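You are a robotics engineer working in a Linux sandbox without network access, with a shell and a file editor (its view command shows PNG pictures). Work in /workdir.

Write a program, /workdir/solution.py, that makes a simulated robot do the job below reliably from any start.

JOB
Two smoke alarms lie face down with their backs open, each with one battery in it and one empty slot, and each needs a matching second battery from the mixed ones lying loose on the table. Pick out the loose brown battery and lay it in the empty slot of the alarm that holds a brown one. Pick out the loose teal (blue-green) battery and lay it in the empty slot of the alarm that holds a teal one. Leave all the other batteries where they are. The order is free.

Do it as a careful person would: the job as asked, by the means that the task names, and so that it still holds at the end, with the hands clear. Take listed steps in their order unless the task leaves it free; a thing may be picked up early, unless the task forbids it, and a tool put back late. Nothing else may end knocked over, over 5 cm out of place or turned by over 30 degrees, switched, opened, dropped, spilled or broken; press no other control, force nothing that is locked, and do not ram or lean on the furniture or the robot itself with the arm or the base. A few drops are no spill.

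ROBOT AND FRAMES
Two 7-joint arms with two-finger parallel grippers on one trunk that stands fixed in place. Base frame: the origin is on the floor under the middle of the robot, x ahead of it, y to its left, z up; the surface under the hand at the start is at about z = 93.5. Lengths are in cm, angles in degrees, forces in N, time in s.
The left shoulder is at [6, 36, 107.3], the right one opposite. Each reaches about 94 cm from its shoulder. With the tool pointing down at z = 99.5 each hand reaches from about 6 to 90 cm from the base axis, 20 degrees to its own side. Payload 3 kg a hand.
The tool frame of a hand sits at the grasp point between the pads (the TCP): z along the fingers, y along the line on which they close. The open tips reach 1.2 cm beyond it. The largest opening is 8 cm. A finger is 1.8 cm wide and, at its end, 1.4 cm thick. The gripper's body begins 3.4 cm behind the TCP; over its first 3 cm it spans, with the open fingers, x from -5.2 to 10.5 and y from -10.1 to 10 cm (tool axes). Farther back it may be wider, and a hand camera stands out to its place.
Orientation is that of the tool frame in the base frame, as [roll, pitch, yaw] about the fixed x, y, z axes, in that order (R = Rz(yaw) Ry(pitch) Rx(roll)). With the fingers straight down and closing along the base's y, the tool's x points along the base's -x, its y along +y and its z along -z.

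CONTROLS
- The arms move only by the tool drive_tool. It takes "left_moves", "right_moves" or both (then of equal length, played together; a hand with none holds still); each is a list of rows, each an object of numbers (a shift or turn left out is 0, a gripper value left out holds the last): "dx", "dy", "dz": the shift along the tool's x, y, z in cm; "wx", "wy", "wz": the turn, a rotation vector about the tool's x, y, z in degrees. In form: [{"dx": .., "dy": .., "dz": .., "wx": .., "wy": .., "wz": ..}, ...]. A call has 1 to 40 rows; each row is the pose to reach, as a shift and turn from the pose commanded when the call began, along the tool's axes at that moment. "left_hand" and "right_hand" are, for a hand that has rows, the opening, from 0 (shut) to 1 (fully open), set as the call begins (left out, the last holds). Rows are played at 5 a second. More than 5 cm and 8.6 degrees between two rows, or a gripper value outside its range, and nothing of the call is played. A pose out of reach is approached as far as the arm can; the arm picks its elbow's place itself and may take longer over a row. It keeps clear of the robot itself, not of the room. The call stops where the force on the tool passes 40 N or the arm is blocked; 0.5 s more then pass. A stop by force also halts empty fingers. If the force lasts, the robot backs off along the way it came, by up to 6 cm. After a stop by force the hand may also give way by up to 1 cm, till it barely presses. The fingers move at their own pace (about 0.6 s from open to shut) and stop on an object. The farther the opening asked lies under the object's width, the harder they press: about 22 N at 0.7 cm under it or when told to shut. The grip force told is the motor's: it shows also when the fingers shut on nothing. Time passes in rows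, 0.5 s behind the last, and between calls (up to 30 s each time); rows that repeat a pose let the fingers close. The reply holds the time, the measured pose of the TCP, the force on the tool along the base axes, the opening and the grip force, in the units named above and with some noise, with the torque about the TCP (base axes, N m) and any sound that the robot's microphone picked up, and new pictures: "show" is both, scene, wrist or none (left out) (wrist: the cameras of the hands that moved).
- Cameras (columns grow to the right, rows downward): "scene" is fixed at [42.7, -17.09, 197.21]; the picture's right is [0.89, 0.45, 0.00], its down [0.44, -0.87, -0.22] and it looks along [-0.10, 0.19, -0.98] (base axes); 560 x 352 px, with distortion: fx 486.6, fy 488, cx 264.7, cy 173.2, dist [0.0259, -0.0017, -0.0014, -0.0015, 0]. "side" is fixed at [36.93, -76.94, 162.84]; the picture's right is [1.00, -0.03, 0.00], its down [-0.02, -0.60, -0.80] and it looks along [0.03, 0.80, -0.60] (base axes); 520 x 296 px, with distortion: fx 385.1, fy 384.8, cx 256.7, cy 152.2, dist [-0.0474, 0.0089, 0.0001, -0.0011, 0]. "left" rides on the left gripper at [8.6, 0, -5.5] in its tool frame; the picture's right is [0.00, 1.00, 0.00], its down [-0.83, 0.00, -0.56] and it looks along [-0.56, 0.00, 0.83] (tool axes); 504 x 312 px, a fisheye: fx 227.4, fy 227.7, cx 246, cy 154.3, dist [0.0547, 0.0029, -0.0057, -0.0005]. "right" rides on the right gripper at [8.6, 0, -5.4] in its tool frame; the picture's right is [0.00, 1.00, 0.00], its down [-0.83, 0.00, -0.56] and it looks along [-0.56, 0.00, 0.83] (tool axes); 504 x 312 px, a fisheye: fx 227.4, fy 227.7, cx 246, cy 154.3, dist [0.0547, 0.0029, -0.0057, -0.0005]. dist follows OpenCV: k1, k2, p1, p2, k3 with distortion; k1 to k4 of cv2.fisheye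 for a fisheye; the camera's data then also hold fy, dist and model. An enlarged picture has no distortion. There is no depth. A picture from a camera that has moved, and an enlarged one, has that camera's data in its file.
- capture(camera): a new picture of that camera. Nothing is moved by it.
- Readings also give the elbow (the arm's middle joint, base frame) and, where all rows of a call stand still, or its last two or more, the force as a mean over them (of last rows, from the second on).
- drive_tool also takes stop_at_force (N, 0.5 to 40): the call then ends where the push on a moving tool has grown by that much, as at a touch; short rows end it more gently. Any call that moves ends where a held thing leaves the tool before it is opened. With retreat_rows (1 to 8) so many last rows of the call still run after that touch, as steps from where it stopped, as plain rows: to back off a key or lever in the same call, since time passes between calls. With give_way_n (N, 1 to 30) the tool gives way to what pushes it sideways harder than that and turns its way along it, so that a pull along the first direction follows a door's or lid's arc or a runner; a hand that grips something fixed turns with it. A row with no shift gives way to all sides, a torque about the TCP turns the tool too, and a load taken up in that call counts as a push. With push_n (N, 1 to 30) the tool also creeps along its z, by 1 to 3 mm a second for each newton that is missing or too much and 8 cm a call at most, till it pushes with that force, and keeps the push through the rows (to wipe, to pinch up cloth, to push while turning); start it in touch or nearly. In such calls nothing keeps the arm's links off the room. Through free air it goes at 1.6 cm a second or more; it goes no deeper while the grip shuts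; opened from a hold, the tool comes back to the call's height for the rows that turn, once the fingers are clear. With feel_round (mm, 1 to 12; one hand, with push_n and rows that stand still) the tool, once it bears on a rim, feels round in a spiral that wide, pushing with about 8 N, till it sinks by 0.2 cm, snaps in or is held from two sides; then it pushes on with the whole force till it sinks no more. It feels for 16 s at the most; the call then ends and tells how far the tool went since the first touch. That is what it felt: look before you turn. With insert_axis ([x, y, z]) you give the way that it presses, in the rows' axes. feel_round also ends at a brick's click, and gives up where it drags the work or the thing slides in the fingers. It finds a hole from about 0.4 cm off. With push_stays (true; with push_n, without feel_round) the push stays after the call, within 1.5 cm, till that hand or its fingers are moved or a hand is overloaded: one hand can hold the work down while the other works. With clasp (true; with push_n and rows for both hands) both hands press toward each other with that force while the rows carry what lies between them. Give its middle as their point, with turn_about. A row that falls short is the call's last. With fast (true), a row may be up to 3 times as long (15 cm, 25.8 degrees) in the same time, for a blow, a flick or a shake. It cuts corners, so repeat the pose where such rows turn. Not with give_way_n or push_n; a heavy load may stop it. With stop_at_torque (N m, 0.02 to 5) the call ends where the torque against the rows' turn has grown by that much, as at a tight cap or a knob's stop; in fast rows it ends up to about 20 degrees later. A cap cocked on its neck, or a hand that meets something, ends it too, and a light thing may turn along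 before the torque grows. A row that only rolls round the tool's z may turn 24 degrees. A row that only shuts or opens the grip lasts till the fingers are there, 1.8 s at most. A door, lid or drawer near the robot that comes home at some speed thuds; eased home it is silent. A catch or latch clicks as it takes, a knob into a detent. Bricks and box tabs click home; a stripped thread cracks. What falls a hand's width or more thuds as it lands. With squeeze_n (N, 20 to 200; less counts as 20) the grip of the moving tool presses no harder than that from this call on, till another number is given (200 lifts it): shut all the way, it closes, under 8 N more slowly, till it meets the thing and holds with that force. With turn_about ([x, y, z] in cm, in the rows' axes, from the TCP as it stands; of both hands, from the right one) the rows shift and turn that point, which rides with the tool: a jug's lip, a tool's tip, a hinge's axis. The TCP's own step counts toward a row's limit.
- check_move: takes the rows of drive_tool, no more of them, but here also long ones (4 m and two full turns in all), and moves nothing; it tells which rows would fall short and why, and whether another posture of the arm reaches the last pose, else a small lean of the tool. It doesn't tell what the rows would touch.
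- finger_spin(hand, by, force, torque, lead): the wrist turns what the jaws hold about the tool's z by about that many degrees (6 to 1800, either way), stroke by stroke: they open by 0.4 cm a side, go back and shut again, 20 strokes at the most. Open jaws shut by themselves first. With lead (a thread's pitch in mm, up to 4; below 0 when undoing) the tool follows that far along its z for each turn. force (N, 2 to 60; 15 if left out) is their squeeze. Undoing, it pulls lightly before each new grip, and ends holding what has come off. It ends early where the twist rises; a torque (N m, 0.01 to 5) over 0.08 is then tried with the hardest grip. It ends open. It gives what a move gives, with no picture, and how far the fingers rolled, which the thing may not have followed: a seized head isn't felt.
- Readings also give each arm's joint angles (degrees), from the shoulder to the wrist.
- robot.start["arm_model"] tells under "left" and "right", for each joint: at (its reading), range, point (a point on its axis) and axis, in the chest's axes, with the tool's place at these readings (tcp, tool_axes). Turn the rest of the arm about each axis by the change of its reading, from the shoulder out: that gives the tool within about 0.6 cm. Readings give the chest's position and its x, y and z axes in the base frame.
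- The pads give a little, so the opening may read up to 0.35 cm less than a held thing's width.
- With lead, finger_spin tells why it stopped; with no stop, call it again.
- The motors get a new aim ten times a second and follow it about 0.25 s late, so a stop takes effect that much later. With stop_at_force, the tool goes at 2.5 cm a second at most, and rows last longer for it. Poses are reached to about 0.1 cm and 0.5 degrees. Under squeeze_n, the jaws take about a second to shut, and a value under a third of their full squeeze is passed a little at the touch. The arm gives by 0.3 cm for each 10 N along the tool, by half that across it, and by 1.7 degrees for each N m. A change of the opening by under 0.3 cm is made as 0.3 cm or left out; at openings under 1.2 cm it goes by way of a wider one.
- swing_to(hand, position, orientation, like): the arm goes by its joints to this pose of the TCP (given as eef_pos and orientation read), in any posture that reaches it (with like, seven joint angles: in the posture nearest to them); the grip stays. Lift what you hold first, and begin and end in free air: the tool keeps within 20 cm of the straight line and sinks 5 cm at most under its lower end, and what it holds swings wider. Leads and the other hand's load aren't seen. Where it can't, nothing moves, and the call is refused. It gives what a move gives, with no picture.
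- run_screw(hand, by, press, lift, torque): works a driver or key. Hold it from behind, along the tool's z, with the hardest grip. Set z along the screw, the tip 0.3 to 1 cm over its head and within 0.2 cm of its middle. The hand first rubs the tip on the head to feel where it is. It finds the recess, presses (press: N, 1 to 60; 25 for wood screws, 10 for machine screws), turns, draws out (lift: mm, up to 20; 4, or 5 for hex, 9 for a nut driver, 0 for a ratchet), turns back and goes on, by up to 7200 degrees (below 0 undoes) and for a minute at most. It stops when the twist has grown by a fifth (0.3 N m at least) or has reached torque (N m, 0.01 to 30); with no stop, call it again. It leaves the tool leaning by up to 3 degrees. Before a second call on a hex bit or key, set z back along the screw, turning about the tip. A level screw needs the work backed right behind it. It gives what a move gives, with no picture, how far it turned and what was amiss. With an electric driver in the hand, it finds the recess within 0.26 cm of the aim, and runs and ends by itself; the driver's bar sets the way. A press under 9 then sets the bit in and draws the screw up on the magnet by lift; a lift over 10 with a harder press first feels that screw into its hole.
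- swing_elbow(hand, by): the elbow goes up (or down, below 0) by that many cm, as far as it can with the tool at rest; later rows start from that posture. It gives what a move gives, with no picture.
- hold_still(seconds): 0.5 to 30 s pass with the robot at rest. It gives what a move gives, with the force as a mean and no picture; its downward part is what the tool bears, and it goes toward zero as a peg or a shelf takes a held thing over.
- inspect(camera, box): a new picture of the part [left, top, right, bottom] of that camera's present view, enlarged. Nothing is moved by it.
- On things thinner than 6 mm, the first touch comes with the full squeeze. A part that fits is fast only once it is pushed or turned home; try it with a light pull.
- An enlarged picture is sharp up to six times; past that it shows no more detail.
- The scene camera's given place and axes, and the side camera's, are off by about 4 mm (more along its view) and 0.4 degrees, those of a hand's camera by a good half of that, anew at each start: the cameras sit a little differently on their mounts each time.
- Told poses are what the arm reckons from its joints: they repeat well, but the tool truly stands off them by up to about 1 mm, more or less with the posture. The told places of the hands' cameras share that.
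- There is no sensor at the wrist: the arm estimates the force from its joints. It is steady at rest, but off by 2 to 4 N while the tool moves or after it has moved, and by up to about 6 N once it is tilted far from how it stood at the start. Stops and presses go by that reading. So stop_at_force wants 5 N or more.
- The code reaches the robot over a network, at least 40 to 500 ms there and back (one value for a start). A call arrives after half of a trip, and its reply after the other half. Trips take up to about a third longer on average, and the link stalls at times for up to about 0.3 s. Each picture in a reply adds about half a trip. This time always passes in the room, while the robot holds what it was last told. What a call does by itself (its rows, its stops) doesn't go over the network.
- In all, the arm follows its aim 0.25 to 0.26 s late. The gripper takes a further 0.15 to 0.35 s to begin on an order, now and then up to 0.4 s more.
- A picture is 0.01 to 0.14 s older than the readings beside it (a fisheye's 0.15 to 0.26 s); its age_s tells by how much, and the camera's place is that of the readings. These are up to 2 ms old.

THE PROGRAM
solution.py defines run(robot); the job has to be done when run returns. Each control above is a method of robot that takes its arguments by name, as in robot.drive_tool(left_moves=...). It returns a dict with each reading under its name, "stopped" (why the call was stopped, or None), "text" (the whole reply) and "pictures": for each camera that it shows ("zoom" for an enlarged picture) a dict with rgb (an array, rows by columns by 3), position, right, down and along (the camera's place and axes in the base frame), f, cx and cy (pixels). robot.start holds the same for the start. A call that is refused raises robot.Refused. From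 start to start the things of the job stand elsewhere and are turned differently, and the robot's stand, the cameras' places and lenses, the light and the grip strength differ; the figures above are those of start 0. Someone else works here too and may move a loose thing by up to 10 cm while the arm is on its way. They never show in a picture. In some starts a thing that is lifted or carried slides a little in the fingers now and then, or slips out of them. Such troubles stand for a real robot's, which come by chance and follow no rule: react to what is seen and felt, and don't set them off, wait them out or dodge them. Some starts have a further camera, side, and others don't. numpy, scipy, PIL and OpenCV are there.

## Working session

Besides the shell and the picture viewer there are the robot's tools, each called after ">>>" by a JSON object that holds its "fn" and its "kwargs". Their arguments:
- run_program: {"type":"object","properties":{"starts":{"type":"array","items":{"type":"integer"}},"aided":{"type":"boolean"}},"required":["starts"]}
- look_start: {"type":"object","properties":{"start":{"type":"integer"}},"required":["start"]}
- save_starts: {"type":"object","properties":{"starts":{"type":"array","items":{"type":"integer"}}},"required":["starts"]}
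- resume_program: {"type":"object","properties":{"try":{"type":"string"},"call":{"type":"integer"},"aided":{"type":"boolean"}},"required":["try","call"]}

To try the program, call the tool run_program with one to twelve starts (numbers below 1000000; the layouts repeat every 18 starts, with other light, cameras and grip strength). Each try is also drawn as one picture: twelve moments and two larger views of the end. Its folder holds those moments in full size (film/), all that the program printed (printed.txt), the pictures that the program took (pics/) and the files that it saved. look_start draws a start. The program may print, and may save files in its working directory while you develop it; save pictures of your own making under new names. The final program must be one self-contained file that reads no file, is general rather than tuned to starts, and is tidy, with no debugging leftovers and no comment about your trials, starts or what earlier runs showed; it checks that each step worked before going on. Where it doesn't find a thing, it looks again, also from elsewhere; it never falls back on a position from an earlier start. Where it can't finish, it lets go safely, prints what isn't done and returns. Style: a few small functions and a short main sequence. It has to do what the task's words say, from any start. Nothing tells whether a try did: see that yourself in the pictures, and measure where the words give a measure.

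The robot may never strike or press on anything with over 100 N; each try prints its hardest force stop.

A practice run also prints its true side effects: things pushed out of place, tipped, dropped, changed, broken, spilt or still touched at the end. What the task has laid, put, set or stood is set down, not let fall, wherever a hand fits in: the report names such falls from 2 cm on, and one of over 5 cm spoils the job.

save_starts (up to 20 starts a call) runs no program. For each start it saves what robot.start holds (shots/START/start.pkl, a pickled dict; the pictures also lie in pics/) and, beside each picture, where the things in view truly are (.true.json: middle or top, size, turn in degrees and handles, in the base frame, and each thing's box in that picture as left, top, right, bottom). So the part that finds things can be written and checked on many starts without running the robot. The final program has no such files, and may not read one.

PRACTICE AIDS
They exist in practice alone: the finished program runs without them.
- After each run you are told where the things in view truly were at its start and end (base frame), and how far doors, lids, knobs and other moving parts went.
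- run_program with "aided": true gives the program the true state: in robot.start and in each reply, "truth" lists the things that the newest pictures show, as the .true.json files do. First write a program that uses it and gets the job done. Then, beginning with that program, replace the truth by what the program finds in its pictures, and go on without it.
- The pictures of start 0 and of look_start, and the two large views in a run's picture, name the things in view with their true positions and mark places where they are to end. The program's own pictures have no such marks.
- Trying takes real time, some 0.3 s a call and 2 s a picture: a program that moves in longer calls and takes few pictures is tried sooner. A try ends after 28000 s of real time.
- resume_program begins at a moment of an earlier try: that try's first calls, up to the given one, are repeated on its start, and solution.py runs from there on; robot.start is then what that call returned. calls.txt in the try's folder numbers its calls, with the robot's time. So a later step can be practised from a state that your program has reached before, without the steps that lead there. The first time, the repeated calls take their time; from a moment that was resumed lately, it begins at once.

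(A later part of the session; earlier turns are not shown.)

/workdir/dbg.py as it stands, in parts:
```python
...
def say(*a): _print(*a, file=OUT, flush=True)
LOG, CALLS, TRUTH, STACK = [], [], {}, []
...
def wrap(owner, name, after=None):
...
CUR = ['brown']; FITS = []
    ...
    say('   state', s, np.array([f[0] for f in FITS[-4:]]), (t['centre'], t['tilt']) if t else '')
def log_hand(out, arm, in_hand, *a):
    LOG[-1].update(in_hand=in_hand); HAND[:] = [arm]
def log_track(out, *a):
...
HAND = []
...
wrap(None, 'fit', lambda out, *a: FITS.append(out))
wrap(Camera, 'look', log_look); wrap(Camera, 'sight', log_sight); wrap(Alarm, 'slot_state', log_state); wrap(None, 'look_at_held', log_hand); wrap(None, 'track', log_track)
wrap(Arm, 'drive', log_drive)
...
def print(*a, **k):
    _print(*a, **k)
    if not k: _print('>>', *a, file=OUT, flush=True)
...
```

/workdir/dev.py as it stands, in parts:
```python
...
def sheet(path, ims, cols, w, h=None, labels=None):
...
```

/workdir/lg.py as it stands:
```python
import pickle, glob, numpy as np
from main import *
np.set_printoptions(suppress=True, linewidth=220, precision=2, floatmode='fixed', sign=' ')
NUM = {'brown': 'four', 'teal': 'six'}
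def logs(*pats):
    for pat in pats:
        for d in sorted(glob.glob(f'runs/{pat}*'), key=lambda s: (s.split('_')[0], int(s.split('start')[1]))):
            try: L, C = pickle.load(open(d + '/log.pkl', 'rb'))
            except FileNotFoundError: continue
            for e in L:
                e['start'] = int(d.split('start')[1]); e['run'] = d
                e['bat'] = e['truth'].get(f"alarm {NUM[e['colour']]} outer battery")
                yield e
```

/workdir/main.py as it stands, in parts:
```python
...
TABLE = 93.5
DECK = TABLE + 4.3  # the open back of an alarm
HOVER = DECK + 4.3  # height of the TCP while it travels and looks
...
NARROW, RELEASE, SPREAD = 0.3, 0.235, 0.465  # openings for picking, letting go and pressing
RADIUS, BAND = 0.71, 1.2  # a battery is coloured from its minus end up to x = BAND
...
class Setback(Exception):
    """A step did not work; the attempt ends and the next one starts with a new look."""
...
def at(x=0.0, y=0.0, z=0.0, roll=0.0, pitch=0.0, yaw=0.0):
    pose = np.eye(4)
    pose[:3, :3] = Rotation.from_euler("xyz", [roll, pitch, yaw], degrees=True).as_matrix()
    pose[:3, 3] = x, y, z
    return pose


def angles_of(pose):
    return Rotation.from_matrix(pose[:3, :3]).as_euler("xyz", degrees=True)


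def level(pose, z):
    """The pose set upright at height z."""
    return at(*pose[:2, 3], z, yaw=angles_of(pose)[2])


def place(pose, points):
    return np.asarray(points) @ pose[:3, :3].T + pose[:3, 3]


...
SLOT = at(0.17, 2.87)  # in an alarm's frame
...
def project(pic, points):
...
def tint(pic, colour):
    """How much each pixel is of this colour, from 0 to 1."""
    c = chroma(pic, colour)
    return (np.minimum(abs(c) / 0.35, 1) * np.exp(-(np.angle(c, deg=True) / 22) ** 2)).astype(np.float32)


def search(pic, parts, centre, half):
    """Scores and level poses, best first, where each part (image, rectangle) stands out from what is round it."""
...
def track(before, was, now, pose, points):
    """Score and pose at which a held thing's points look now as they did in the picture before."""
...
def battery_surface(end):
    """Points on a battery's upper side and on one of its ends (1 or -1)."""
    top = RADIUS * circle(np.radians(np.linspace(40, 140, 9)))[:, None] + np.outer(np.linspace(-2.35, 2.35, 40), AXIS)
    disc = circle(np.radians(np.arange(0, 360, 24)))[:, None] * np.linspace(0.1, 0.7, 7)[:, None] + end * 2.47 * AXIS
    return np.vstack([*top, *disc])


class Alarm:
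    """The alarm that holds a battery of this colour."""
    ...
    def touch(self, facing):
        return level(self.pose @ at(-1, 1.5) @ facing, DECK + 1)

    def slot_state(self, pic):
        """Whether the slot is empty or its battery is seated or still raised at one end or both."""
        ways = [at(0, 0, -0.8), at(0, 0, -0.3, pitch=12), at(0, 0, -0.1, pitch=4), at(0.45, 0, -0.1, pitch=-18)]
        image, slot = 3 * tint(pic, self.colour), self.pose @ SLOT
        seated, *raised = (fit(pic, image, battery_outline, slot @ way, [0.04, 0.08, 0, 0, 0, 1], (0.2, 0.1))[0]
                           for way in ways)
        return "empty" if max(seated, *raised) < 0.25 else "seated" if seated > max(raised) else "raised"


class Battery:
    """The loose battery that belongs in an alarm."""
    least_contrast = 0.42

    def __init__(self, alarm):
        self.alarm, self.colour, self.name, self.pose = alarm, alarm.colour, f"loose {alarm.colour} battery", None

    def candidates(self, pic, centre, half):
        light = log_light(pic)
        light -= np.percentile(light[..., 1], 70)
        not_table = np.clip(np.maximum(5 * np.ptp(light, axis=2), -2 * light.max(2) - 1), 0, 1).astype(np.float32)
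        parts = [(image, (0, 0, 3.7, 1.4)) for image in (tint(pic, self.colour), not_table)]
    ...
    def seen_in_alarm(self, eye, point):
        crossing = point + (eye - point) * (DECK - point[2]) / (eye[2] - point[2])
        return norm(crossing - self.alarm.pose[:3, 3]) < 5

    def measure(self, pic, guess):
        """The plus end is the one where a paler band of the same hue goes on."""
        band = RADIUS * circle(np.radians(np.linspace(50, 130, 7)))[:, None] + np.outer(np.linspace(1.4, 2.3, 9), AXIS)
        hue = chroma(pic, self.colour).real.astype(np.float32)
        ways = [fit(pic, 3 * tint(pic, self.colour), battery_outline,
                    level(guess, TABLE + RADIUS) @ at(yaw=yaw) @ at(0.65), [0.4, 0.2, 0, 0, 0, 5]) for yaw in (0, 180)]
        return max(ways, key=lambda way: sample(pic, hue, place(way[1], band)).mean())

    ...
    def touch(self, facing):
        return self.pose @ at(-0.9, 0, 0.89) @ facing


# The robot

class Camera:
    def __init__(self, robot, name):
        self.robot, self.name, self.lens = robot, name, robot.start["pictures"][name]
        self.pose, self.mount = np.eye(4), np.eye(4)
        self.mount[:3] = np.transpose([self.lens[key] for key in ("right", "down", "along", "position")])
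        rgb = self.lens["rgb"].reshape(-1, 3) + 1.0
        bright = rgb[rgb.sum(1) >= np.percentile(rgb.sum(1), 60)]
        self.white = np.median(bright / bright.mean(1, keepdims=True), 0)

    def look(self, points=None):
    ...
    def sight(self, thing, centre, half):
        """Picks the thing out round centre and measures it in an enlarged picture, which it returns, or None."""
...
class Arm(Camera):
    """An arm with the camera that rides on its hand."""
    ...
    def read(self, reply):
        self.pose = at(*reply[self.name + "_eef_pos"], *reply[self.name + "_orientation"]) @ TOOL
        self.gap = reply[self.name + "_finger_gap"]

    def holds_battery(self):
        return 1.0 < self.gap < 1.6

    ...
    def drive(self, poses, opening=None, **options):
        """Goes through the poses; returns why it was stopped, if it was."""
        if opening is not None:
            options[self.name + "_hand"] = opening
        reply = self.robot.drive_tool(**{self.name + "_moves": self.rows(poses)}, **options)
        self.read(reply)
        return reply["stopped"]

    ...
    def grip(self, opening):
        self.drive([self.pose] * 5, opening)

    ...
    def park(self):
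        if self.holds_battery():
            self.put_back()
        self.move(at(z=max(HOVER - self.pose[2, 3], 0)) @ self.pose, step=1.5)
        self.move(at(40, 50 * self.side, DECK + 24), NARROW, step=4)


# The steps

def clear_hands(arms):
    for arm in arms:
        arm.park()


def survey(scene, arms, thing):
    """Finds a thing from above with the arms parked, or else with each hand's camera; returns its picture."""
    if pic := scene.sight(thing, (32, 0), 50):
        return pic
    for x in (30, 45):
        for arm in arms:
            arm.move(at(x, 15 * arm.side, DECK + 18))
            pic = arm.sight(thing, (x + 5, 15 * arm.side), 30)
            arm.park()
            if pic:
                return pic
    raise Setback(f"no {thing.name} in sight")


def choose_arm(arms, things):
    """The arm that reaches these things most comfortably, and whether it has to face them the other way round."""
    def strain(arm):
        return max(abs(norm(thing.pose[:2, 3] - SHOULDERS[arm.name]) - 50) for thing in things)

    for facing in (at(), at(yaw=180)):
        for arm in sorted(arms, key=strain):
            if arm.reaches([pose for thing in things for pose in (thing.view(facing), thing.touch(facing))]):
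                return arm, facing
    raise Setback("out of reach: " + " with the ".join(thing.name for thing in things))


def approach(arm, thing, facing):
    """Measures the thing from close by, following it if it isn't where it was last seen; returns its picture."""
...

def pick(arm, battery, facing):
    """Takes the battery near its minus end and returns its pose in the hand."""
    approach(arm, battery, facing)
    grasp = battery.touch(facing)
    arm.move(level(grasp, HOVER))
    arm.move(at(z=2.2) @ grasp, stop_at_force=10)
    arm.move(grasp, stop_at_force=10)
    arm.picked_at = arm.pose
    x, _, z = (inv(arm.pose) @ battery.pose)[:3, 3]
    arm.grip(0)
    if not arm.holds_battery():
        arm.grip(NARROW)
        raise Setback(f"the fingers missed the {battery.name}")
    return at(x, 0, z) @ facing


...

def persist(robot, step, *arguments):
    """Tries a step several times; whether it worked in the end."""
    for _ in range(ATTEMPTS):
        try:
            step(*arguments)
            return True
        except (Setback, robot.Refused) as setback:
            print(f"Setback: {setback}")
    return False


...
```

```bash
cd /workdir && for s in 1302 1303 1304 1305; do echo "== $s"; cut -c1-170 runs/016_start$s/log.txt | grep -v "cal 0" | head -60; done
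```

```text
== 1302
/workdir/runs/016_start1302
6 t8 scene alarm with a brown battery [ 55.39 -10.28  97.80] yaw 1 fit 0.95 err 
   state empty [-0.00 -0.00 -0.00 -0.00] ([43.5, 4.3, 94.2], 0)
8 t8 scene loose brown battery [43.82  4.06 94.21] yaw -153 fit 0.60 err [-0.18  0.36  0.01] 0.2
14 t18 right loose brown battery [43.53  4.23 94.21] yaw -153 fit 0.70 err [0.01 0.08 0.01] -0.3
   FAULT tilt12
26 t40 right alarm with a brown battery [ 54.98 -10.00  97.79] yaw -0 fit 0.92 err [-0.02 -0.00 -0.01] -0.2
   in hand gap 1.3 seen 0.80 [ 0.94 -0.00 -0.88] pitch -0.3 true [ 0.81  0.11 -0.80] 1.0
   in hand gap 1.3 seen 0.84 [ 0.89 -0.00 -0.86] pitch -0.0 true [ 0.86  0.05 -0.80] -0.5
36 t54 right alarm with a brown battery [54.95 -9.93 97.79] yaw 1 fit 0.94 err [-0.05  0.07 -0.01] -0.3
   state raised [0.64 0.92 0.73 0.32] ([55.1, -7.0, 97.5], 12)
   pressed z 98.96 [-4.5, -3.3, 19.2]
44 t68 right alarm with a brown battery [54.99 -9.92 97.80] yaw -1 fit 0.96 err [-0.01 -0.02 -0.00] 0.5
   state seated [0.61 0.48 0.46 0.30] ([55.2, -7.0, 97.0], 0)
>> The brown battery is in its slot.
51 t76 scene alarm with a teal battery [55.33 14.81 97.80] yaw -0 fit 0.92 err [ 0.33 -0.19 -0.00] -0.2
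   state empty [-0.00 -0.00 -0.00 -0.00] ([51.5, 24.4, 94.2], 0)
53 t76 scene loose teal battery [51.82 24.21 94.21] yaw 129 fit 0.75 err [-0.35 -0.13  0.01] 0.5
58 t86 right loose teal battery [51.52 24.37 94.21] yaw 128 fit 0.53 err [-0.04 -0.00  0.01] 0.4
   FAULT droplift
69 t106 right alarm with a teal battery [55.04 14.99 97.82] yaw -0 fit 0.93 err [ 0.04 -0.01  0.02] -0.2
>> Setback: the battery slipped out of the fingers
76 t116 scene alarm with a teal battery [55.33 14.82 97.79] yaw -0 fit 0.91 err [ 0.33 -0.18 -0.01] -0.2
   state empty [-0.00 -0.00 -0.00 -0.00] ([51.5, 24.4, 94.2], 2)
78 t116 scene loose teal battery [51.82 24.22 94.21] yaw 128 fit 0.74 err [-0.34 -0.14  0.01] 0.4
83 t126 right loose teal battery [51.48 24.38 94.21] yaw 128 fit 0.52 err [-0.00  0.02  0.01] 0.1
92 t141 right alarm with a teal battery [55.05 14.99 97.82] yaw -0 fit 0.93 err [ 0.05 -0.01  0.02] -0.2
   in hand gap 1.3 seen 0.34 [ 0.86  0.03 -0.72] pitch -31.4 true [ 0.81  0.04 -1.02] 1.9
>> Setback: the battery has slid too far in the fingers
104 t166 scene alarm with a teal battery [55.33 14.81 97.81] yaw -0 fit 0.92 err [ 0.33 -0.19  0.01] -0.2
   state empty [-0.00 -0.00 -0.00 -0.00] ([51.5, 24.3, 94.2], 0)
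106 t166 scene loose teal battery [51.84 24.16 94.21] yaw 129 fit 0.74 err [-0.32 -0.19  0.01] 0.6
111 t176 right loose teal battery [51.54 24.30 94.21] yaw 128 fit 0.53 err [-0.03 -0.03  0.01] 0.4
120 t191 right alarm with a teal battery [55.01 14.97 97.84] yaw -0 fit 0.92 err [ 0.01 -0.03  0.04] -0.1
   in hand gap 1.3 seen 0.27 [ 0.55  0.01 -0.92] pitch -23.5 true [ 0.75  0.11 -0.90] 0.9
   ! 121 ['lay', 'drive'] None ['right hand out of reach, approached as far as the arm can: row 4 (row 4: the arm is stretched; short by 0.4 cm and 5.0 degrees)']
   ! 122 ['lay', 'drive'] None ['right hand out of reach, approached as far as the arm can: row 1 (row 1: the arm is stretched; short by 0.5 cm and 6.0 degrees)']
>> Setback: the right hand fell short of its goal
134 t219 scene alarm with a teal battery [55.34 14.81 97.80] yaw -0 fit 0.92 err [ 0.34 -0.19 -0.00] -0.2
   state empty [-0.00 -0.00 -0.00 -0.00] ([51.5, 24.3, 94.2], 0)
136 t219 scene loose teal battery [51.79 24.12 94.21] yaw 129 fit 0.74 err [-0.33 -0.11  0.01] 0.1
141 t229 right loose teal battery [51.50 24.23 94.21] yaw 129 fit 0.55 err [-0.05  0.05  0.01] -0.0
150 t244 right alarm with a teal battery [55.03 15.00 97.84] yaw -0 fit 0.92 err [ 0.03 -0.00  0.04] -0.2
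   in hand gap 1.3 seen 0.17 [ 0.49  0.00 -1.28] pitch -23.9 true [ 0.89  0.04 -0.87] 1.9
>> Setback: the battery has slid too far in the fingers
162 t269 scene alarm with a teal battery [55.33 14.81 97.80] yaw -0 fit 0.92 err [ 0.33 -0.19 -0.00] -0.2
   state empty [-0.00 -0.00 -0.00 -0.00] ([51.4, 24.2, 94.2], 0)
164 t269 scene loose teal battery [51.72 24.01 94.21] yaw 130 fit 0.74 err [-0.34 -0.13  0.01] 0.7
170 t280 right loose teal battery [51.40 24.18 94.21] yaw 129 fit 0.54 err [-0.01  0.01  0.01] 0.1
179 t295 right alarm with a teal battery [55.05 14.98 97.83] yaw -0 fit 0.91 err [ 0.05 -0.02  0.03] -0.2
   in hand gap 1.3 seen 0.21 [ 0.55 -0.00 -1.31] pitch -26.7 true [ 0.73  0.05 -0.93] 0.9
>> Setback: the battery has slid too far in the fingers
>> Not done: the teal battery is not seated in its slot.
== 1303
/workdir/runs/016_start1303
6 t7 scene alarm with a brown battery [ 49.95 -20.28  97.81] yaw -0 fit 0.88 err [-0.05 -0.28  0.01] -0.1
   state empty [-0.00 -0.00 -0.00 -0.00] ([36.8, -31.3, 94.2], 0)
8 t7 scene loose brown battery [ 36.81 -31.67  94.21] yaw -23 fit 0.73 err [ 0.15 -0.33  0.01] -0.4
   cal 1.00 [-8.46  0.08  5.50]
13 t12 right loose brown battery [ 36.77 -31.30  94.21] yaw -24 fit 0.76 err [-0.03 -0.01  0.01] -0.6
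   FAULT dropview
24 t28 right alarm with a brown battery [ 50.00 -19.91  97.76] yaw -0 fit 0.87 err [-0.10  0.09 -0.04] -0.4
>> Setback: the battery slipped out of the fingers
31 t36 scene alarm with a brown battery [ 50.05 -20.24  97.80] yaw 0 fit 0.88 err [-0.05 -0.24  0.00] 0.2
   state empty [-0.00 -0.00 -0.00 -0.00] ([62.2, -17.7, 94.2], 153)
33 t36 scene loose brown battery [ 62.21 -18.11  94.21] yaw -174 fit 0.70 err [0.04 0.41 0.01] -0.6
38 t45 right loose brown battery [ 62.16 -17.72  94.21] yaw -174 fit 0.72 err [0.04 0.01 0.01] -0.5
48 t62 right alarm with a brown battery [ 50.02 -19.95  97.77] yaw -0 fit 0.91 err [-0.08  0.05 -0.03] -0.1
   in hand gap 1.3 seen 0.74 [ 0.93 -0.01 -0.92] pitch 0.0 true [ 0.98  0.02 -0.90] 154.0
   in hand gap 1.3 seen 0.77 [ 0.92 -0.00 -0.92] pitch 0.0 true [ 0.97 -0.04 -0.89] 128.0
58 t74 right alarm with a brown battery [ 49.95 -19.94  97.83] yaw 0 fit 0.78 err [-0.15  0.06  0.03] 0.5
   state raised [0.58 0.84 0.64 0.30] ([50.2, -17.2, 97.5], 155)
   pressed z 98.94 [-3.1, 2.5, 15.6]
66 t86 right alarm with a brown battery [ 50.14 -19.85  97.74] yaw -1 fit 0.95 err [-0.06  0.05 -0.06] 0.2
   state seated [0.75 0.32 0.43 0.28] ([50.3, -17.1, 97.0], 161)
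>> The brown battery is in its slot.
72 t93 scene alarm with a teal battery [49.97  4.71 97.83] yaw -0 fit 0.84 err [-0.03 -0.29  0.03] -0.3
   state empty [-0.00  0.00  0.00 -0.00] ([51.5, -9.1, 94.2], 0)
74 t93 scene loose teal battery [51.56 -9.50 94.21] yaw -51 fit 0.61 err [ 0.35 -0.21  0.01] -0.2
79 t100 right loose teal battery [51.47 -9.11 94.21] yaw -51 fit 0.71 err [-0.01 -0.03  0.01] -0.3
   FAULT tilt20
90 t115 right alarm with a teal battery [49.90  5.03 97.80] yaw -0 fit 0.85 err [-0.10  0.03 -0.00] -0.2
   in hand gap 1.3 seen 0.83 [ 0.87 -0.00 -1.04] pitch 2.7 true [ 0.86 -0.01 -0.99] 2.9
   in hand gap 1.3 seen 0.80 [ 0.89  0.00 -1.05] pitch 2.5 true [ 0.85  0.00 -1.04] 3.4
100 t127 right alarm with a teal battery [49.94  5.05 97.74] yaw 0 fit 0.93 err [-0.06  0.05 -0.06] -0.7
   state raised [0.66 0.92 0.82 0.33] ([50.1, 8.0, 97.5], 12)
   pressed z 98.95 [-3.1, -0.1, 15.4]
108 t139 right alarm with a teal battery [50.08  5.08 97.75] yaw 0 fit 0.94 err [-0.02 -0.02 -0.05] 0.2
   state seated [0.71 0.44 0.59 0.30] ([50.3, 8.0, 97.0], 0)
>> The teal battery is in its slot.
== 1304
/workdir/runs/016_start1304
6 t7 scene alarm with a brown battery [ 46.17 -15.30  97.78] yaw 0 fit 0.93 err 
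   state empty [-0.00 -0.01 -0.01 -0.01] ([45.4, -25.5, 94.2], 0)
8 t7 scene loose brown battery [ 46.58 -25.89  94.21] yaw 148 fit 0.59 err [-1.21 -0.27  0.01] -0.6
14 t15 right loose brown battery [ 45.38 -25.52  94.21] yaw 149 fit 0.78 err [0.01 0.03 0.01] 0.3
   FAULT dropmid
>> Setback: dropped
30 t39 scene alarm with a brown battery [ 46.19 -15.36  97.82] yaw -0 fit 0.82 err [ 1.19 -0.36  0.02] -0.5
   state empty [-0.00 -0.01 -0.01 -0.01] ([48.1, -16.2, 98.6], 157)
35 t39 scene loose brown battery NOT FOUND
40 t46 left loose brown battery NOT FOUND
49 t56 right loose brown battery NOT FOUND
58 t67 left loose brown battery NOT FOUND
63 t77 right loose brown battery NOT FOUND
>> Setback: no loose brown battery in sight
72 t86 scene alarm with a brown battery [ 46.20 -15.37  97.78] yaw -1 fit 0.81 err [ 1.20 -0.27 -0.02] -0.5
   state empty [-0.00 -0.01 -0.01 -0.01] ([48.1, -16.2, 98.6], 157)
77 t86 scene loose brown battery NOT FOUND
83 t95 left loose brown battery NOT FOUND
92 t105 right loose brown battery NOT FOUND
102 t116 left loose brown battery NOT FOUND
107 t126 right loose brown battery NOT FOUND
>> Setback: no loose brown battery in sight
115 t135 scene alarm with a brown battery [ 46.20 -15.37  97.79] yaw -0 fit 0.82 err [ 1.20 -0.27 -0.01] -0.5
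   state empty [-0.00 -0.01 -0.01 -0.00] ([48.1, -16.2, 98.6], 157)
120 t135 scene loose brown battery NOT FOUND
126 t143 left loose brown battery NOT FOUND
134 t153 right loose brown battery NOT FOUND
142 t161 left loose brown battery NOT FOUND
147 t172 right loose brown battery NOT FOUND
>> Setback: no loose brown battery in sight
155 t180 scene alarm with a brown battery [ 46.19 -15.37  97.80] yaw -1 fit 0.81 err [ 1.19 -0.27 -0.00] -0.5
   state empty [-0.00 -0.01 -0.01 -0.01] ([48.1, -16.2, 98.6], 157)
160 t180 scene loose brown battery NOT FOUND
165 t187 left loose brown battery NOT FOUND
173 t196 right loose brown battery NOT FOUND
181 t205 left loose brown battery NOT FOUND
185 t215 right loose brown battery NOT FOUND
>> Setback: no loose brown battery in sight
>> Not done: the brown battery is not seated in its slot.
194 t224 scene alarm with a teal battery [46.31  9.82 97.80] yaw -1 fit 0.86 err [ 1.31 -0.18  0.00] -0.5
   state empty [-0.00 -0.00 -0.00 -0.00] ([26.9, 25.4, 94.2], 0)
196 t224 scene loose teal battery [28.29 25.29 94.21] yaw 8 fit 0.60 err [ 1.36 -0.33  0.01] -0.8
201 t233 right loose teal battery [26.94 25.42 94.21] yaw 9 fit 0.72 err [0.04 0.01 0.01] 0.0
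211 t248 right alarm with a teal battery [45.01  9.98 97.79] yaw -0 fit 0.90 err [ 0.01 -0.02 -0.01] -0.0
   in hand gap 1.29 seen 0.91 [ 0.95  0.00 -0.87] pitch -0.3 true [ 0.86  0.00 -0.86] 1.0
   FAULT droptilt
>> Setback: the battery slipped out of the fingers
221 t264 scene alarm with a teal battery [46.27  9.89 97.81] yaw 2 fit 0.96 err [ 1.27 -0.11  0.01] 1.8
   state raised [0.48 0.71 0.70 0.58] ([45.0, 12.8, 97.5], 12)
227 t270 left alarm with a teal battery [45.09 10.13 97.69] yaw 1 fit 0.95 err [ 0.19  0.03 -0.11] -0.6
   state seated [0.61 0.60 0.57 0.47] ([45.0, 12.8, 97.5], 12)
>> The teal battery is in its slot.
== 1305
/workdir/runs/016_start1305
6 t7 scene alarm with a brown battery [49.65 -9.52 97.79] yaw 0 fit 0.91 err 
   state empty [-0.00 -0.00 -0.00 -0.00] ([30.3, 2.5, 94.2], 0)
8 t7 scene loose brown battery [30.07  2.84 94.21] yaw 11 fit 0.77 err [-0.16  0.38  0.01] -0.4
14 t15 right loose brown battery [30.26  2.55 94.21] yaw 10 fit 0.75 err [-0.03  0.06  0.01] -0.8
24 t29 right alarm with a brown battery [49.91 -9.91 97.80] yaw -0 fit 0.88 err [-0.09  0.09  0.00] -0.4
   in hand gap 1.29 seen 0.95 [ 0.88  0.00 -0.90] pitch -0.1 true [ 0.92 -0.01 -0.95] -0.1
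   FAULT droptilt
>> Setback: the battery slipped out of the fingers
34 t43 scene alarm with a brown battery [49.63 -9.47 97.80] yaw 1 fit 0.87 err [-0.37  0.53  0.00] 0.7
   state raised [0.44 0.54 0.55 0.33] ([49.6, -7.0, 97.7], 19)
38 t48 right alarm with a brown battery [49.99 -9.88 97.76] yaw 1 fit 0.87 err [-0.01  0.12 -0.04] 0.5
   state raised [0.46 0.76 0.55 0.26] ([49.6, -7.0, 97.7], 19)
   ! 40 ['press', 'drive'] stopped in row 22 (right hand): the force on the tool changed by as much as was asked; the commanded pose now lies on the row's line, as far al
   pressed z 99.80 [1.0, 2.1, 4.1]
46 t59 right alarm with a brown battery [51.14 -9.86 97.92] yaw -2 fit 0.75 err [-0.16  0.13  0.12] -0.7
   state raised [0.54 0.77 0.55 0.27] ([51.5, -7.1, 97.5], 25)
>> Setback: the brown slot shows as raised
52 t66 scene alarm with a brown battery [50.96 -9.50 97.75] yaw -1 fit 0.96 err [-0.34  0.50 -0.05] -0.2
   state raised [0.28 0.50 0.33 0.34] ([51.5, -7.1, 97.5], 25)
56 t71 right alarm with a brown battery [51.16 -9.86 97.89] yaw -2 fit 0.75 err [-0.14  0.14  0.09] -1.1
   state raised [0.55 0.77 0.57 0.30] ([51.5, -7.1, 97.5], 25)
   pressed z 98.98 [-2.8, 2.0, 15.9]
64 t83 right alarm with a brown battery [51.35 -9.89 97.79] yaw -4 fit 0.94 err [-0.06  0.11 -0.01] -0.2
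   state seated [0.70 0.38 0.34 0.16] ([51.7, -7.2, 97.0], 23)
>> The brown battery is in its slot.
71 t91 scene alarm with a teal battery [49.70 15.34 97.75] yaw 1 fit 0.92 err [-0.30  0.34 -0.05] 0.7
   state empty [-0.00 -0.00 -0.00 -0.00] ([40.2, 23.6, 94.2], 0)
73 t91 scene loose teal battery [39.87 23.90 94.21] yaw -149 fit 0.60 err [ 0.12 -0.43  0.01] 0.4
79 t99 left loose teal battery [40.13 23.53 94.21] yaw -150 fit 0.58 err [0.10 0.02 0.01] -0.9
   FAULT dropview
91 t118 left alarm with a teal battery [50.02 15.05 97.78] yaw -1 fit 0.87 err [ 0.02  0.05 -0.02] -0.5
>> Setback: the battery slipped out of the fingers
98 t126 scene alarm with a teal battery [49.68 15.35 97.76] yaw 0 fit 0.88 err [-0.32  0.35 -0.04] 0.3
   state empty [-0.02 -0.01  0.03  0.01] ([53.2, 16.8, 98.7], 10)
100 t126 scene loose teal battery [54.65 17.26 94.21] yaw 180 fit 0.62 err [ 1.45  0.46 -4.49] 179.9
104 t134 left loose teal battery NOT FOUND
106 t136 left loose teal battery NOT FOUND
108 t137 left loose teal battery NOT FOUND
110 t139 left loose teal battery NOT FOUND
>> Setback: lost sight of the loose teal battery
117 t148 scene alarm with a teal battery [49.68 15.35 97.76] yaw 0 fit 0.88 err [-0.32  0.35 -0.04] 0.5
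   state empty [-0.02 -0.02  0.03  0.01] ([53.2, 16.8, 98.7], 10)
119 t148 scene loose teal battery NOT FOUND
123 t155 left loose teal battery NOT FOUND
128 t164 right loose teal battery NOT FOUND
134 t172 left loose teal battery NOT FOUND
140 t181 right loose teal battery NOT FOUND
>> Setback: no loose teal battery in sight
148 t189 scene alarm with a teal battery [49.66 15.36 97.79] yaw 0 fit 0.87 err [-0.34  0.36 -0.01] 0.0
   state empty [-0.02 -0.02  0.02  0.01] ([53.2, 16.8, 98.7], 10)
150 t189 scene loose teal battery [54.65 17.25 94.21] yaw -180 fit 0.62 err [ 1.45  0.45 -4.49] -179.6
154 t198 left loose teal battery NOT FOUND
156 t199 left loose teal battery NOT FOUND
158 t201 left loose teal battery NOT FOUND
160 t202 left loose teal battery NOT FOUND
>> Setback: lost sight of the loose teal battery
167 t212 scene alarm with a teal battery [49.67 15.36 97.79] yaw 0 fit 0.88 err [-0.33  0.36 -0.01] 0.2
   state empty [-0.02 -0.02  0.03  0.01] ([53.2, 16.8, 98.7], 10)
169 t212 scene loose teal battery [54.66 17.26 94.21] yaw 180 fit 0.63 err [ 1.46  0.46 -4.49] 179.9
```

```bash
cd /workdir && cat dev.py | head -40; cat t25.py
```

```text
import json, cv2, numpy as np, glob, pickle
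def load(path):
    path = path.replace('.png', '')
    d = json.load(open(path + '.json'))
    p = {k: (np.array(v, float) if isinstance(v, list) else v) for k, v in d.items()}
    p['rgb'] = cv2.imread(path + '.png')[:, :, ::-1].copy()
    return p
def save(path, rgb): cv2.imwrite(path, np.clip(rgb, 0, 255).astype(np.uint8)[:, :, ::-1] if rgb.ndim == 3 else np.clip(rgb, 0, 255).astype(np.uint8))
def data(pattern='runs/008_*'):
    out = []
    for d in sorted(glob.glob(pattern), key=lambda s: int(s.split('start')[1])):
        for e in pickle.load(open(d + '/data.pkl', 'rb')):
            e['start'] = int(d.split('start')[1]); e['T'] = {t['name']: t for t in e['truth']}; out.append(e)
    return out
def sheet(path, ims, cols, w, h=None, labels=None):
    h = h or w
    S = np.zeros((h * -(-len(ims) // cols), w * cols, 3), np.uint8)
    for i, im in enumerate(ims):
        im = np.clip(im, 0, 255).astype(np.uint8)
        if im.ndim == 2: im = np.dstack([im] * 3)
        s = min(w / im.shape[1], h / im.shape[0])
        im = cv2.resize(im, (int(im.shape[1] * s), int(im.shape[0] * s)), interpolation=cv2.INTER_AREA if s < 1 else cv2.INTER_CUBIC)
        if labels: cv2.putText(im, labels[i], (3, 13), 0, 0.45, (255, 255, 0), 1)
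        S[i // cols * h:][:im.shape[0], i % cols * w:i % cols * w + im.shape[1]] = im
    save(path, S)
def H(R, p):
    M = np.eye(4); M[:3, :3] = R; M[:3, 3] = p; return M
NOM = H(np.array([[0, 1, 0], [-0.8269, 0, -0.5623], [-0.5623, 0, 0.8269]]).T, [8.58, 0, -5.52])
def mounted(pic, M):
    return dict(pic, position=M[:3, 3], right=M[:3, 0], down=M[:3, 1], along=M[:3, 2])
def hand_data(pattern='runs/008_*'):
    from vis1 import white_of
    D = [e for e in data(pattern) if 'side' in e]; W = {}
    for e in D:
        k = e['start'], e['side']
        if k not in W: W[k] = white_of(load(glob.glob(f"{pattern}start{e['start']}")[0] + f"/pics/000_{e['side']}"))
        e['pic']['white'] = W[k]; e['tool'] = H(e['R'], e['p'])
    return D
from lg import *
from multiprocessing import Pool
cv2.setNumThreads(1)
PAIRS=[]
for e in logs('012','014','015_start120[0-6]','016_start1302'):
    if 'pick' in e['stack'] and 'sight' in e['stack']: pre=e
    if 'in_hand' in e:
        if e['hand'][2,3]<97: ref=e; n=0
        elif n==0 and (e['run'][5:8]!='012' or e['in_hand'][0,3]<0 and abs(angles_of(e['hand'])[1])>10): PAIRS.append((pre,ref,e)); n=1
PAIRS=[(p,r,e) for p,r,e in PAIRS if e['bat']]
def surf(end,a,disc):
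    top = RADIUS * circle(np.radians(np.linspace(90-a, 90+a, 9)))[:, None] + np.outer(np.linspace(-2.45, 2.35, 40), AXIS)
    D = circle(np.radians(np.arange(0, 360, 24)))[:, None] * np.linspace(0.1, 0.7, 7)[:, None] + end * 2.47 * AXIS
    return np.vstack([*top, *D] if disc else [*top])
import main
def job(a):
    R=[]; rng=np.random.default_rng(1); X=[]
    r0=main.refine; main.refine=lambda s,p,sp,bl: r0(s,p,[0.3,0.03,0.3,a[2],9,0],bl)
    for pre,r,e in PAIRS:
        nom=e['hand']@e['in_hand']; b=e['bat']
        true=at(*b['centre'],pitch=b['tilt'],yaw=angles_of(nom)[2])
        real=e['start']==1206 and e['colour']=='brown' or e['start']==1302 and e['colour']=='teal'
        S=at(-0.9)@at(rng.uniform(-.4,.4),0,-rng.uniform(0,.4),pitch=rng.uniform(-5,22))@at(0.9)
        was=Battery(Alarm(e['colour'])).measure(pre['pic'],r['hand']@r['in_hand']@at(-0.65))[1]
        sc,p=track(pre['pic'],was,e['pic'],nom@(at() if real else inv(S)),surf(-np.sign(e['in_hand'][0,3]),a[0],a[1]))
        d=at(pitch=20)@inv(p)@true; row=[sc,d[0,3],d[2,3],angles_of(d)[1]-20]
        (X if real else R).append(row)
    main.refine=r0
    r=np.array(R); return '%s %d min %.2f med %s std %s max %s bad %d real %s'%(a,len(r),r[:,0].min(),np.median(r,0),r.std(0)[1:],abs(r).max(0)[1:],(abs(r[:,1])>.3).sum(),np.array(X[:2]).ravel())
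if __name__=='__main__':
    with Pool(2) as P:
        for s in P.map(job,[(50,1,0),(50,0,0),(50,1,6),(35,1,6)]): print(s)
```

```bash
cd /workdir && cat > t26.py <<'E'
from lg import *
import dev
ims=[];lab=[]
for e in logs('016_start1302','015_start1206'):
    if 'in_hand' in e:
        ims.append(e['pic']['rgb']); lab.append('%d %s z%.1f'%(e['start'],e['colour'],e['hand'][2,3])); print(e['pic']['rgb'].shape)
dev.sheet('v/occl.png',ims[:5]+ims[-6:],6,250,330,lab[:5]+lab[-6:])
E
python3 t26.py; grep -n "in hand" runs/015_start1206/log.txt
```

```text
(504, 504, 3)
(504, 504, 3)
(504, 504, 3)
(504, 504, 3)
(504, 504, 3)
(504, 504, 3)
(504, 504, 3)
(504, 504, 3)
(504, 504, 3)
(504, 504, 3)
(504, 504, 3)
(504, 504, 3)
(504, 504, 3)
(504, 504, 3)
(504, 504, 3)
(504, 504, 3)
(504, 504, 3)
9:   in hand gap 1.31 seen 0.28 [ 0.46 -0.01 -1.23] pitch 13.7 true [ 0.95 -0.02 -1.41] 13.5
19:   in hand gap 1.31 seen 0.83 [ 0.92  0.00 -0.81] pitch -0.1 true [ 1.03 -0.02 -0.85] 0.1
20:   in hand gap 1.31 seen 0.81 [ 0.93  0.00 -0.82] pitch -0.1 true [ 1.02 -0.01 -0.82] 0.2
```

View /workdir/v/occl.png

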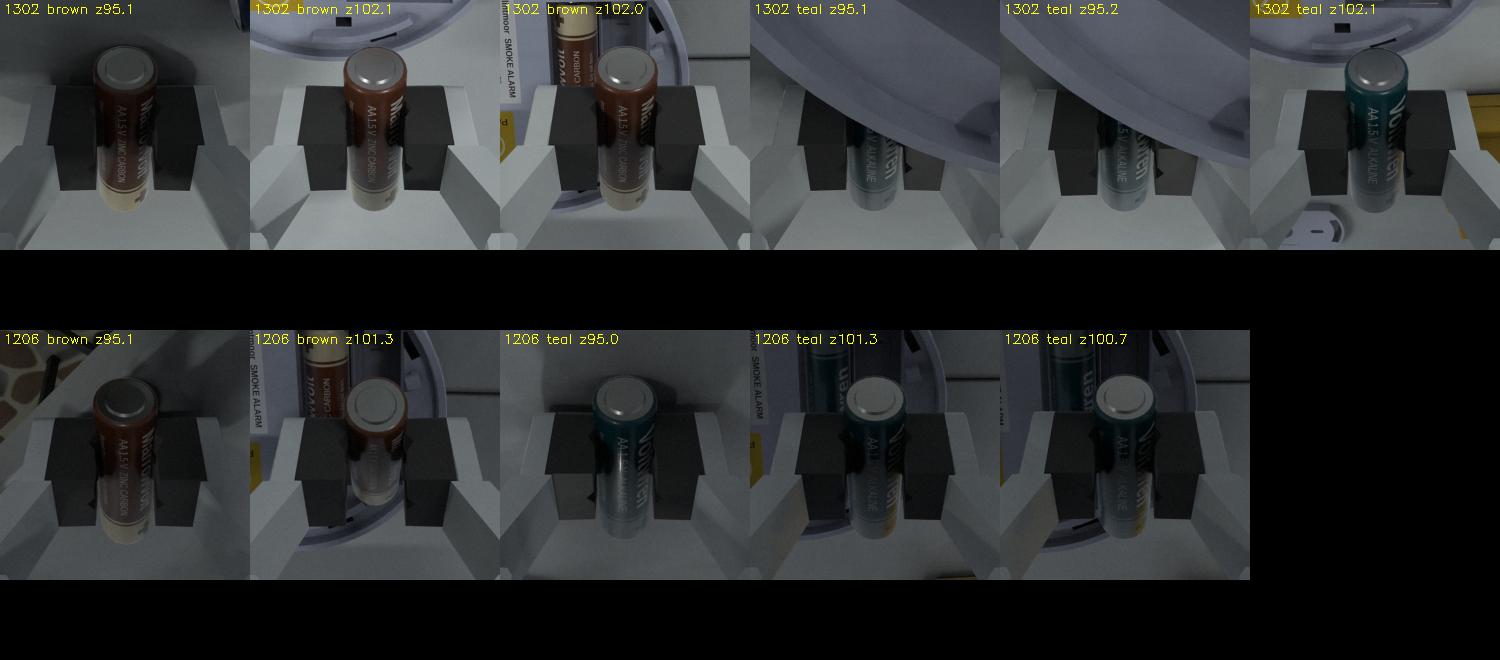

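```bash
cd /workdir && cp main.py main_v2.py && python3 - <<'E'
s = open('main.py').read()
def rep(a, b):
    global s
    assert s.count(a) == 1, (s.count(a), a)
    s = s.replace(a, b)

rep('''"empty" if max(seated, *raised) < 0.25''', '''"empty" if max(seated, *raised) < 0.35''')
rep('''    """The loose battery that belongs in an alarm."""
    least_contrast = 0.42
''', '''    """The loose battery that belongs in an alarm."""
    least_contrast, height = 0.42, TABLE + RADIUS
''')
rep("self.alarm.pose[:3, 3]) < 5\n", "self.alarm.pose[:3, 3]) < 5.5\n")
rep("level(guess, TABLE + RADIUS) @", "level(guess, self.height) @")
rep('''        return self.pose @ at(-0.9, 0, 0.89) @ facing
''', '''        return self.pose @ at(-0.9, 0, 0.89) @ facing


class FallenBattery(Battery):
    """The loose battery where it has slipped out of the fingers onto its alarm's back."""
    least_contrast, height = 0.3, DECK + 0.85

    def candidates(self, pic, centre, half):
        """The battery that the alarm holds already is dimmed, so that it isn't taken for this one."""
        corners = place(self.alarm.pose, [(-1.7, 0.5, -0.5), (2.7, 0.5, -0.5), (2.7, 2.2, -0.5), (-1.7, 2.2, -0.5)])
        image = tint(pic, self.colour)
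        image *= cv2.fillConvexPoly(np.ones_like(image), project(pic, corners).astype(np.int32), 0.3)
        return search(pic, [(image, (0, 0, 3.7, 1.4))], [*self.alarm.pose[:2, 3], self.height], 5.5)
''')
rep('''        self.move(at(40, 50 * self.side, DECK + 24), NARROW, step=4)
''', '''        self.move(at(40, 50 * self.side, DECK + 24), NARROW, step=4)


class Load:
    """A battery in a hand. It may slide there, so it is followed from picture to picture."""

    def __init__(self, arm, in_hand):
        self.arm, self.in_hand = arm, in_hand
        self.surface = battery_surface(-np.sign(in_hand[0, 0]))
        self.seen = self.look(), arm.pose @ in_hand

    def look(self):
        if not self.arm.holds_battery():
            raise Setback("the battery slipped out of the fingers")
        corners = [(x, y, z) for x in (-3.3, 3.3) for y in (-1, 1) for z in (-0.8, 0.8)]
        return self.arm.look(place(self.arm.pose @ self.in_hand, corners))

    def follow(self):
        """Brings its pose in the hand up to date; False if the new picture doesn't match the last."""
        pic = self.look()
        score, pose = track(*self.seen, pic, self.arm.pose @ self.in_hand, self.surface)
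        if score > 0.4:
            self.in_hand = inv(self.arm.pose) @ pose
        self.seen = pic, self.arm.pose @ self.in_hand
        return score > 0.4
''')
rep('''    for facing in (at(), at(yaw=180)):
        for arm in sorted(arms, key=strain):
''', '''    for arm in sorted(arms, key=strain):
        for facing in (at(), at(yaw=180)):
''')
a, b = s.index('def pick(arm'), s.index('def persist(')
s = s[:a] + '''def find_battery(scene, arms, alarm):
    """The battery for this alarm: on the table, or else on the alarm's back."""
    try:
        survey(scene, arms, battery := Battery(alarm))
    except Setback:
        arm, facing = choose_arm(arms, [alarm])
        approach(arm, alarm, facing)
        arm.move(at(z=5) @ arm.pose)
        if not arm.sight(battery := FallenBattery(alarm), alarm.pose[:2, 3], 6):
            raise
        arm.park()
    return battery


def pick(arm, battery, facing):
    """Takes the battery near its minus end and lifts it."""
    approach(arm, battery, facing)
    grasp = battery.touch(facing)
    arm.move(level(grasp, HOVER))
    arm.move(at(z=2.2) @ grasp, stop_at_force=10)
    arm.move(grasp, stop_at_force=10)
    arm.picked_at = arm.pose
    x, _, z = (inv(arm.pose) @ battery.pose)[:3, 3]
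    arm.grip(0)
    if not arm.holds_battery():
        arm.grip(NARROW)
        raise Setback(f"the fingers missed the {battery.name}")
    load = Load(arm, at(x, 0, z) @ facing)
    arm.move(level(arm.pose, HOVER), step=1.5)
    load.follow()  # no match is no fault here: an alarm may have hidden the battery where it lay
    return load


def lay(arm, alarm, facing, load):
    """Carries the battery over and lets it go just above the slot, plus end first, allowing for any slide."""
    def release(lift):
        goal = alarm.pose @ SLOT @ at(-0.2, pitch=20) @ inv(load.in_hand)
        goal[2, 3] = DECK + 1.98 + lift
        return goal

    approach(arm, alarm, facing)
    for lift in (2.2, 0.9):
        if not load.follow() or abs(angles_of(load.in_hand)[1]) > 25:
            raise Setback("the battery has slid too far in the fingers")
        arm.move(release(lift), step=2)
    arm.move(release(0))
    arm.grip(RELEASE)
    arm.move(release(2))


def press(arm, alarm, facing):
    """Rolls one finger onto the battery's raised end while the other keeps the alarm from tipping."""
    def pose(roll, sink):
        return level(alarm.pose, DECK) @ at(-1, -2.5, -sink, roll) @ at(0, 4 * SPREAD + 0.7, 1.2) @ facing

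    arm.move(pose(16, -1.5), SPREAD)
    arm.move(pose(16, -0.1))
    rolling = [pose(16 - k, 0.02 * k) for k in range(1, 19)]
    arm.drive(rolling + [pose(-2, 0.36 + 0.07 * min(k, 5)) for k in range(1, 8)], stop_at_force=30)
    went_down = arm.pose[2, 3] < DECK + 1.45
    arm.move(at(z=3) @ arm.pose, step=1)
    if not went_down:
        raise Setback(f"the {alarm.colour} battery did not go all the way down")


def examine(arm, alarm, facing, allowed):
    """Checks the state of the slot from the side, where a battery's height shows."""
    state = alarm.slot_state(approach(arm, alarm, at(0, -4.5) @ facing))
    if state not in allowed:
        raise Setback(f"the {alarm.colour} slot shows as {state}")


def fill(scene, arms, colour):
    """One attempt at one alarm, from whatever state it is in."""
    clear_hands(arms)
    alarm = Alarm(colour)
    if alarm.slot_state(survey(scene, arms, alarm)) == "empty":
        battery = find_battery(scene, arms, alarm)
        arm, facing = choose_arm(arms, [alarm, battery])
        lay(arm, alarm, facing, pick(arm, battery, facing))
    else:
        arm, facing = choose_arm(arms, [alarm])
    examine(arm, alarm, facing, ("raised", "seated"))
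    press(arm, alarm, facing)
    examine(arm, alarm, facing, ("seated",))


''' + s[b:]
open('main.py', 'w').write(s)

d = open('dbg.py').read()
d = d.replace('''def log_hand(out, arm, in_hand, *a):
    LOG[-1].update(in_hand=in_hand); HAND[:] = [arm]''', '''def log_hand(out, load, *a):
    LOG[-1].update(in_hand=load.in_hand); HAND[:] = [load.arm]''').replace("wrap(None, 'look_at_held', log_hand)", "wrap(Load, 'look', log_hand)")
open('dbg.py', 'w').write(d)
E
cat > inj3.py <<'E'

# ---- experiment: faults, one for each battery
START = int(os.getcwd().split('start')[1])
PLAN = {0: ('none', 'none'), 1: ('dropview', 'dropover'), 2: ('dropmid', 'droptilt'), 3: ('droptilt', 'dropview'), 4: ('dropover', 'again'), 5: ('again', 'dropover')}[START % 6]
DONE, NMOVE = set(), [0]
def fault(): return None if CUR[0] in DONE else PLAN[CUR[0] == 'teal']
def fire(): say('   FAULT', fault()); DONE.add(CUR[0])
_move, _fill, _lay = Arm.move, fill, lay
def fill(scene, arms, colour):
    CUR[0] = colour; _fill(scene, arms, colour)
    if fault() == 'again': fire(); raise Setback('again')
def lay(arm, alarm, facing, load):
    NMOVE[0] = 0
    if fault() == 'dropover':
        rng = np.random.default_rng(START)
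        _move(arm, level(alarm.pose @ at(rng.uniform(-2, 2), rng.uniform(-3, 0), yaw=rng.uniform(-25, 25)) @ facing, HOVER - 1.5), step=2)
        fire(); arm.grip(RELEASE); arm.grip(0); raise Setback('dropped')
    _lay(arm, alarm, facing, load)
def move(arm, goal, *a, **k):
    if 'lay' in STACK:
        NMOVE[0] += 1; f = fault()
        if f == 'dropmid' and NMOVE[0] == 1:
            half = at(*(goal[:3, 3] - arm.pose[:3, 3]) * 0.6) @ arm.pose; _move(arm, half); fire(); arm.grip(RELEASE); arm.grip(0); raise Setback('dropped')
        _move(arm, goal, *a, **k)
        if (f, NMOVE[0]) in (('dropview', 1), ('droptilt', 2), ('droplow', 3)):
            fire(); arm.grip(RELEASE); arm.grip(0)
    else: _move(arm, goal, *a, **k)
Arm.move = move
E
cat main.py dbg.py inj3.py > solution.py; python3 -c "import ast;ast.parse(open('solution.py').read())"; awk 'length>120' main.py; wc -l main.py
```

```text
593 main.py
```

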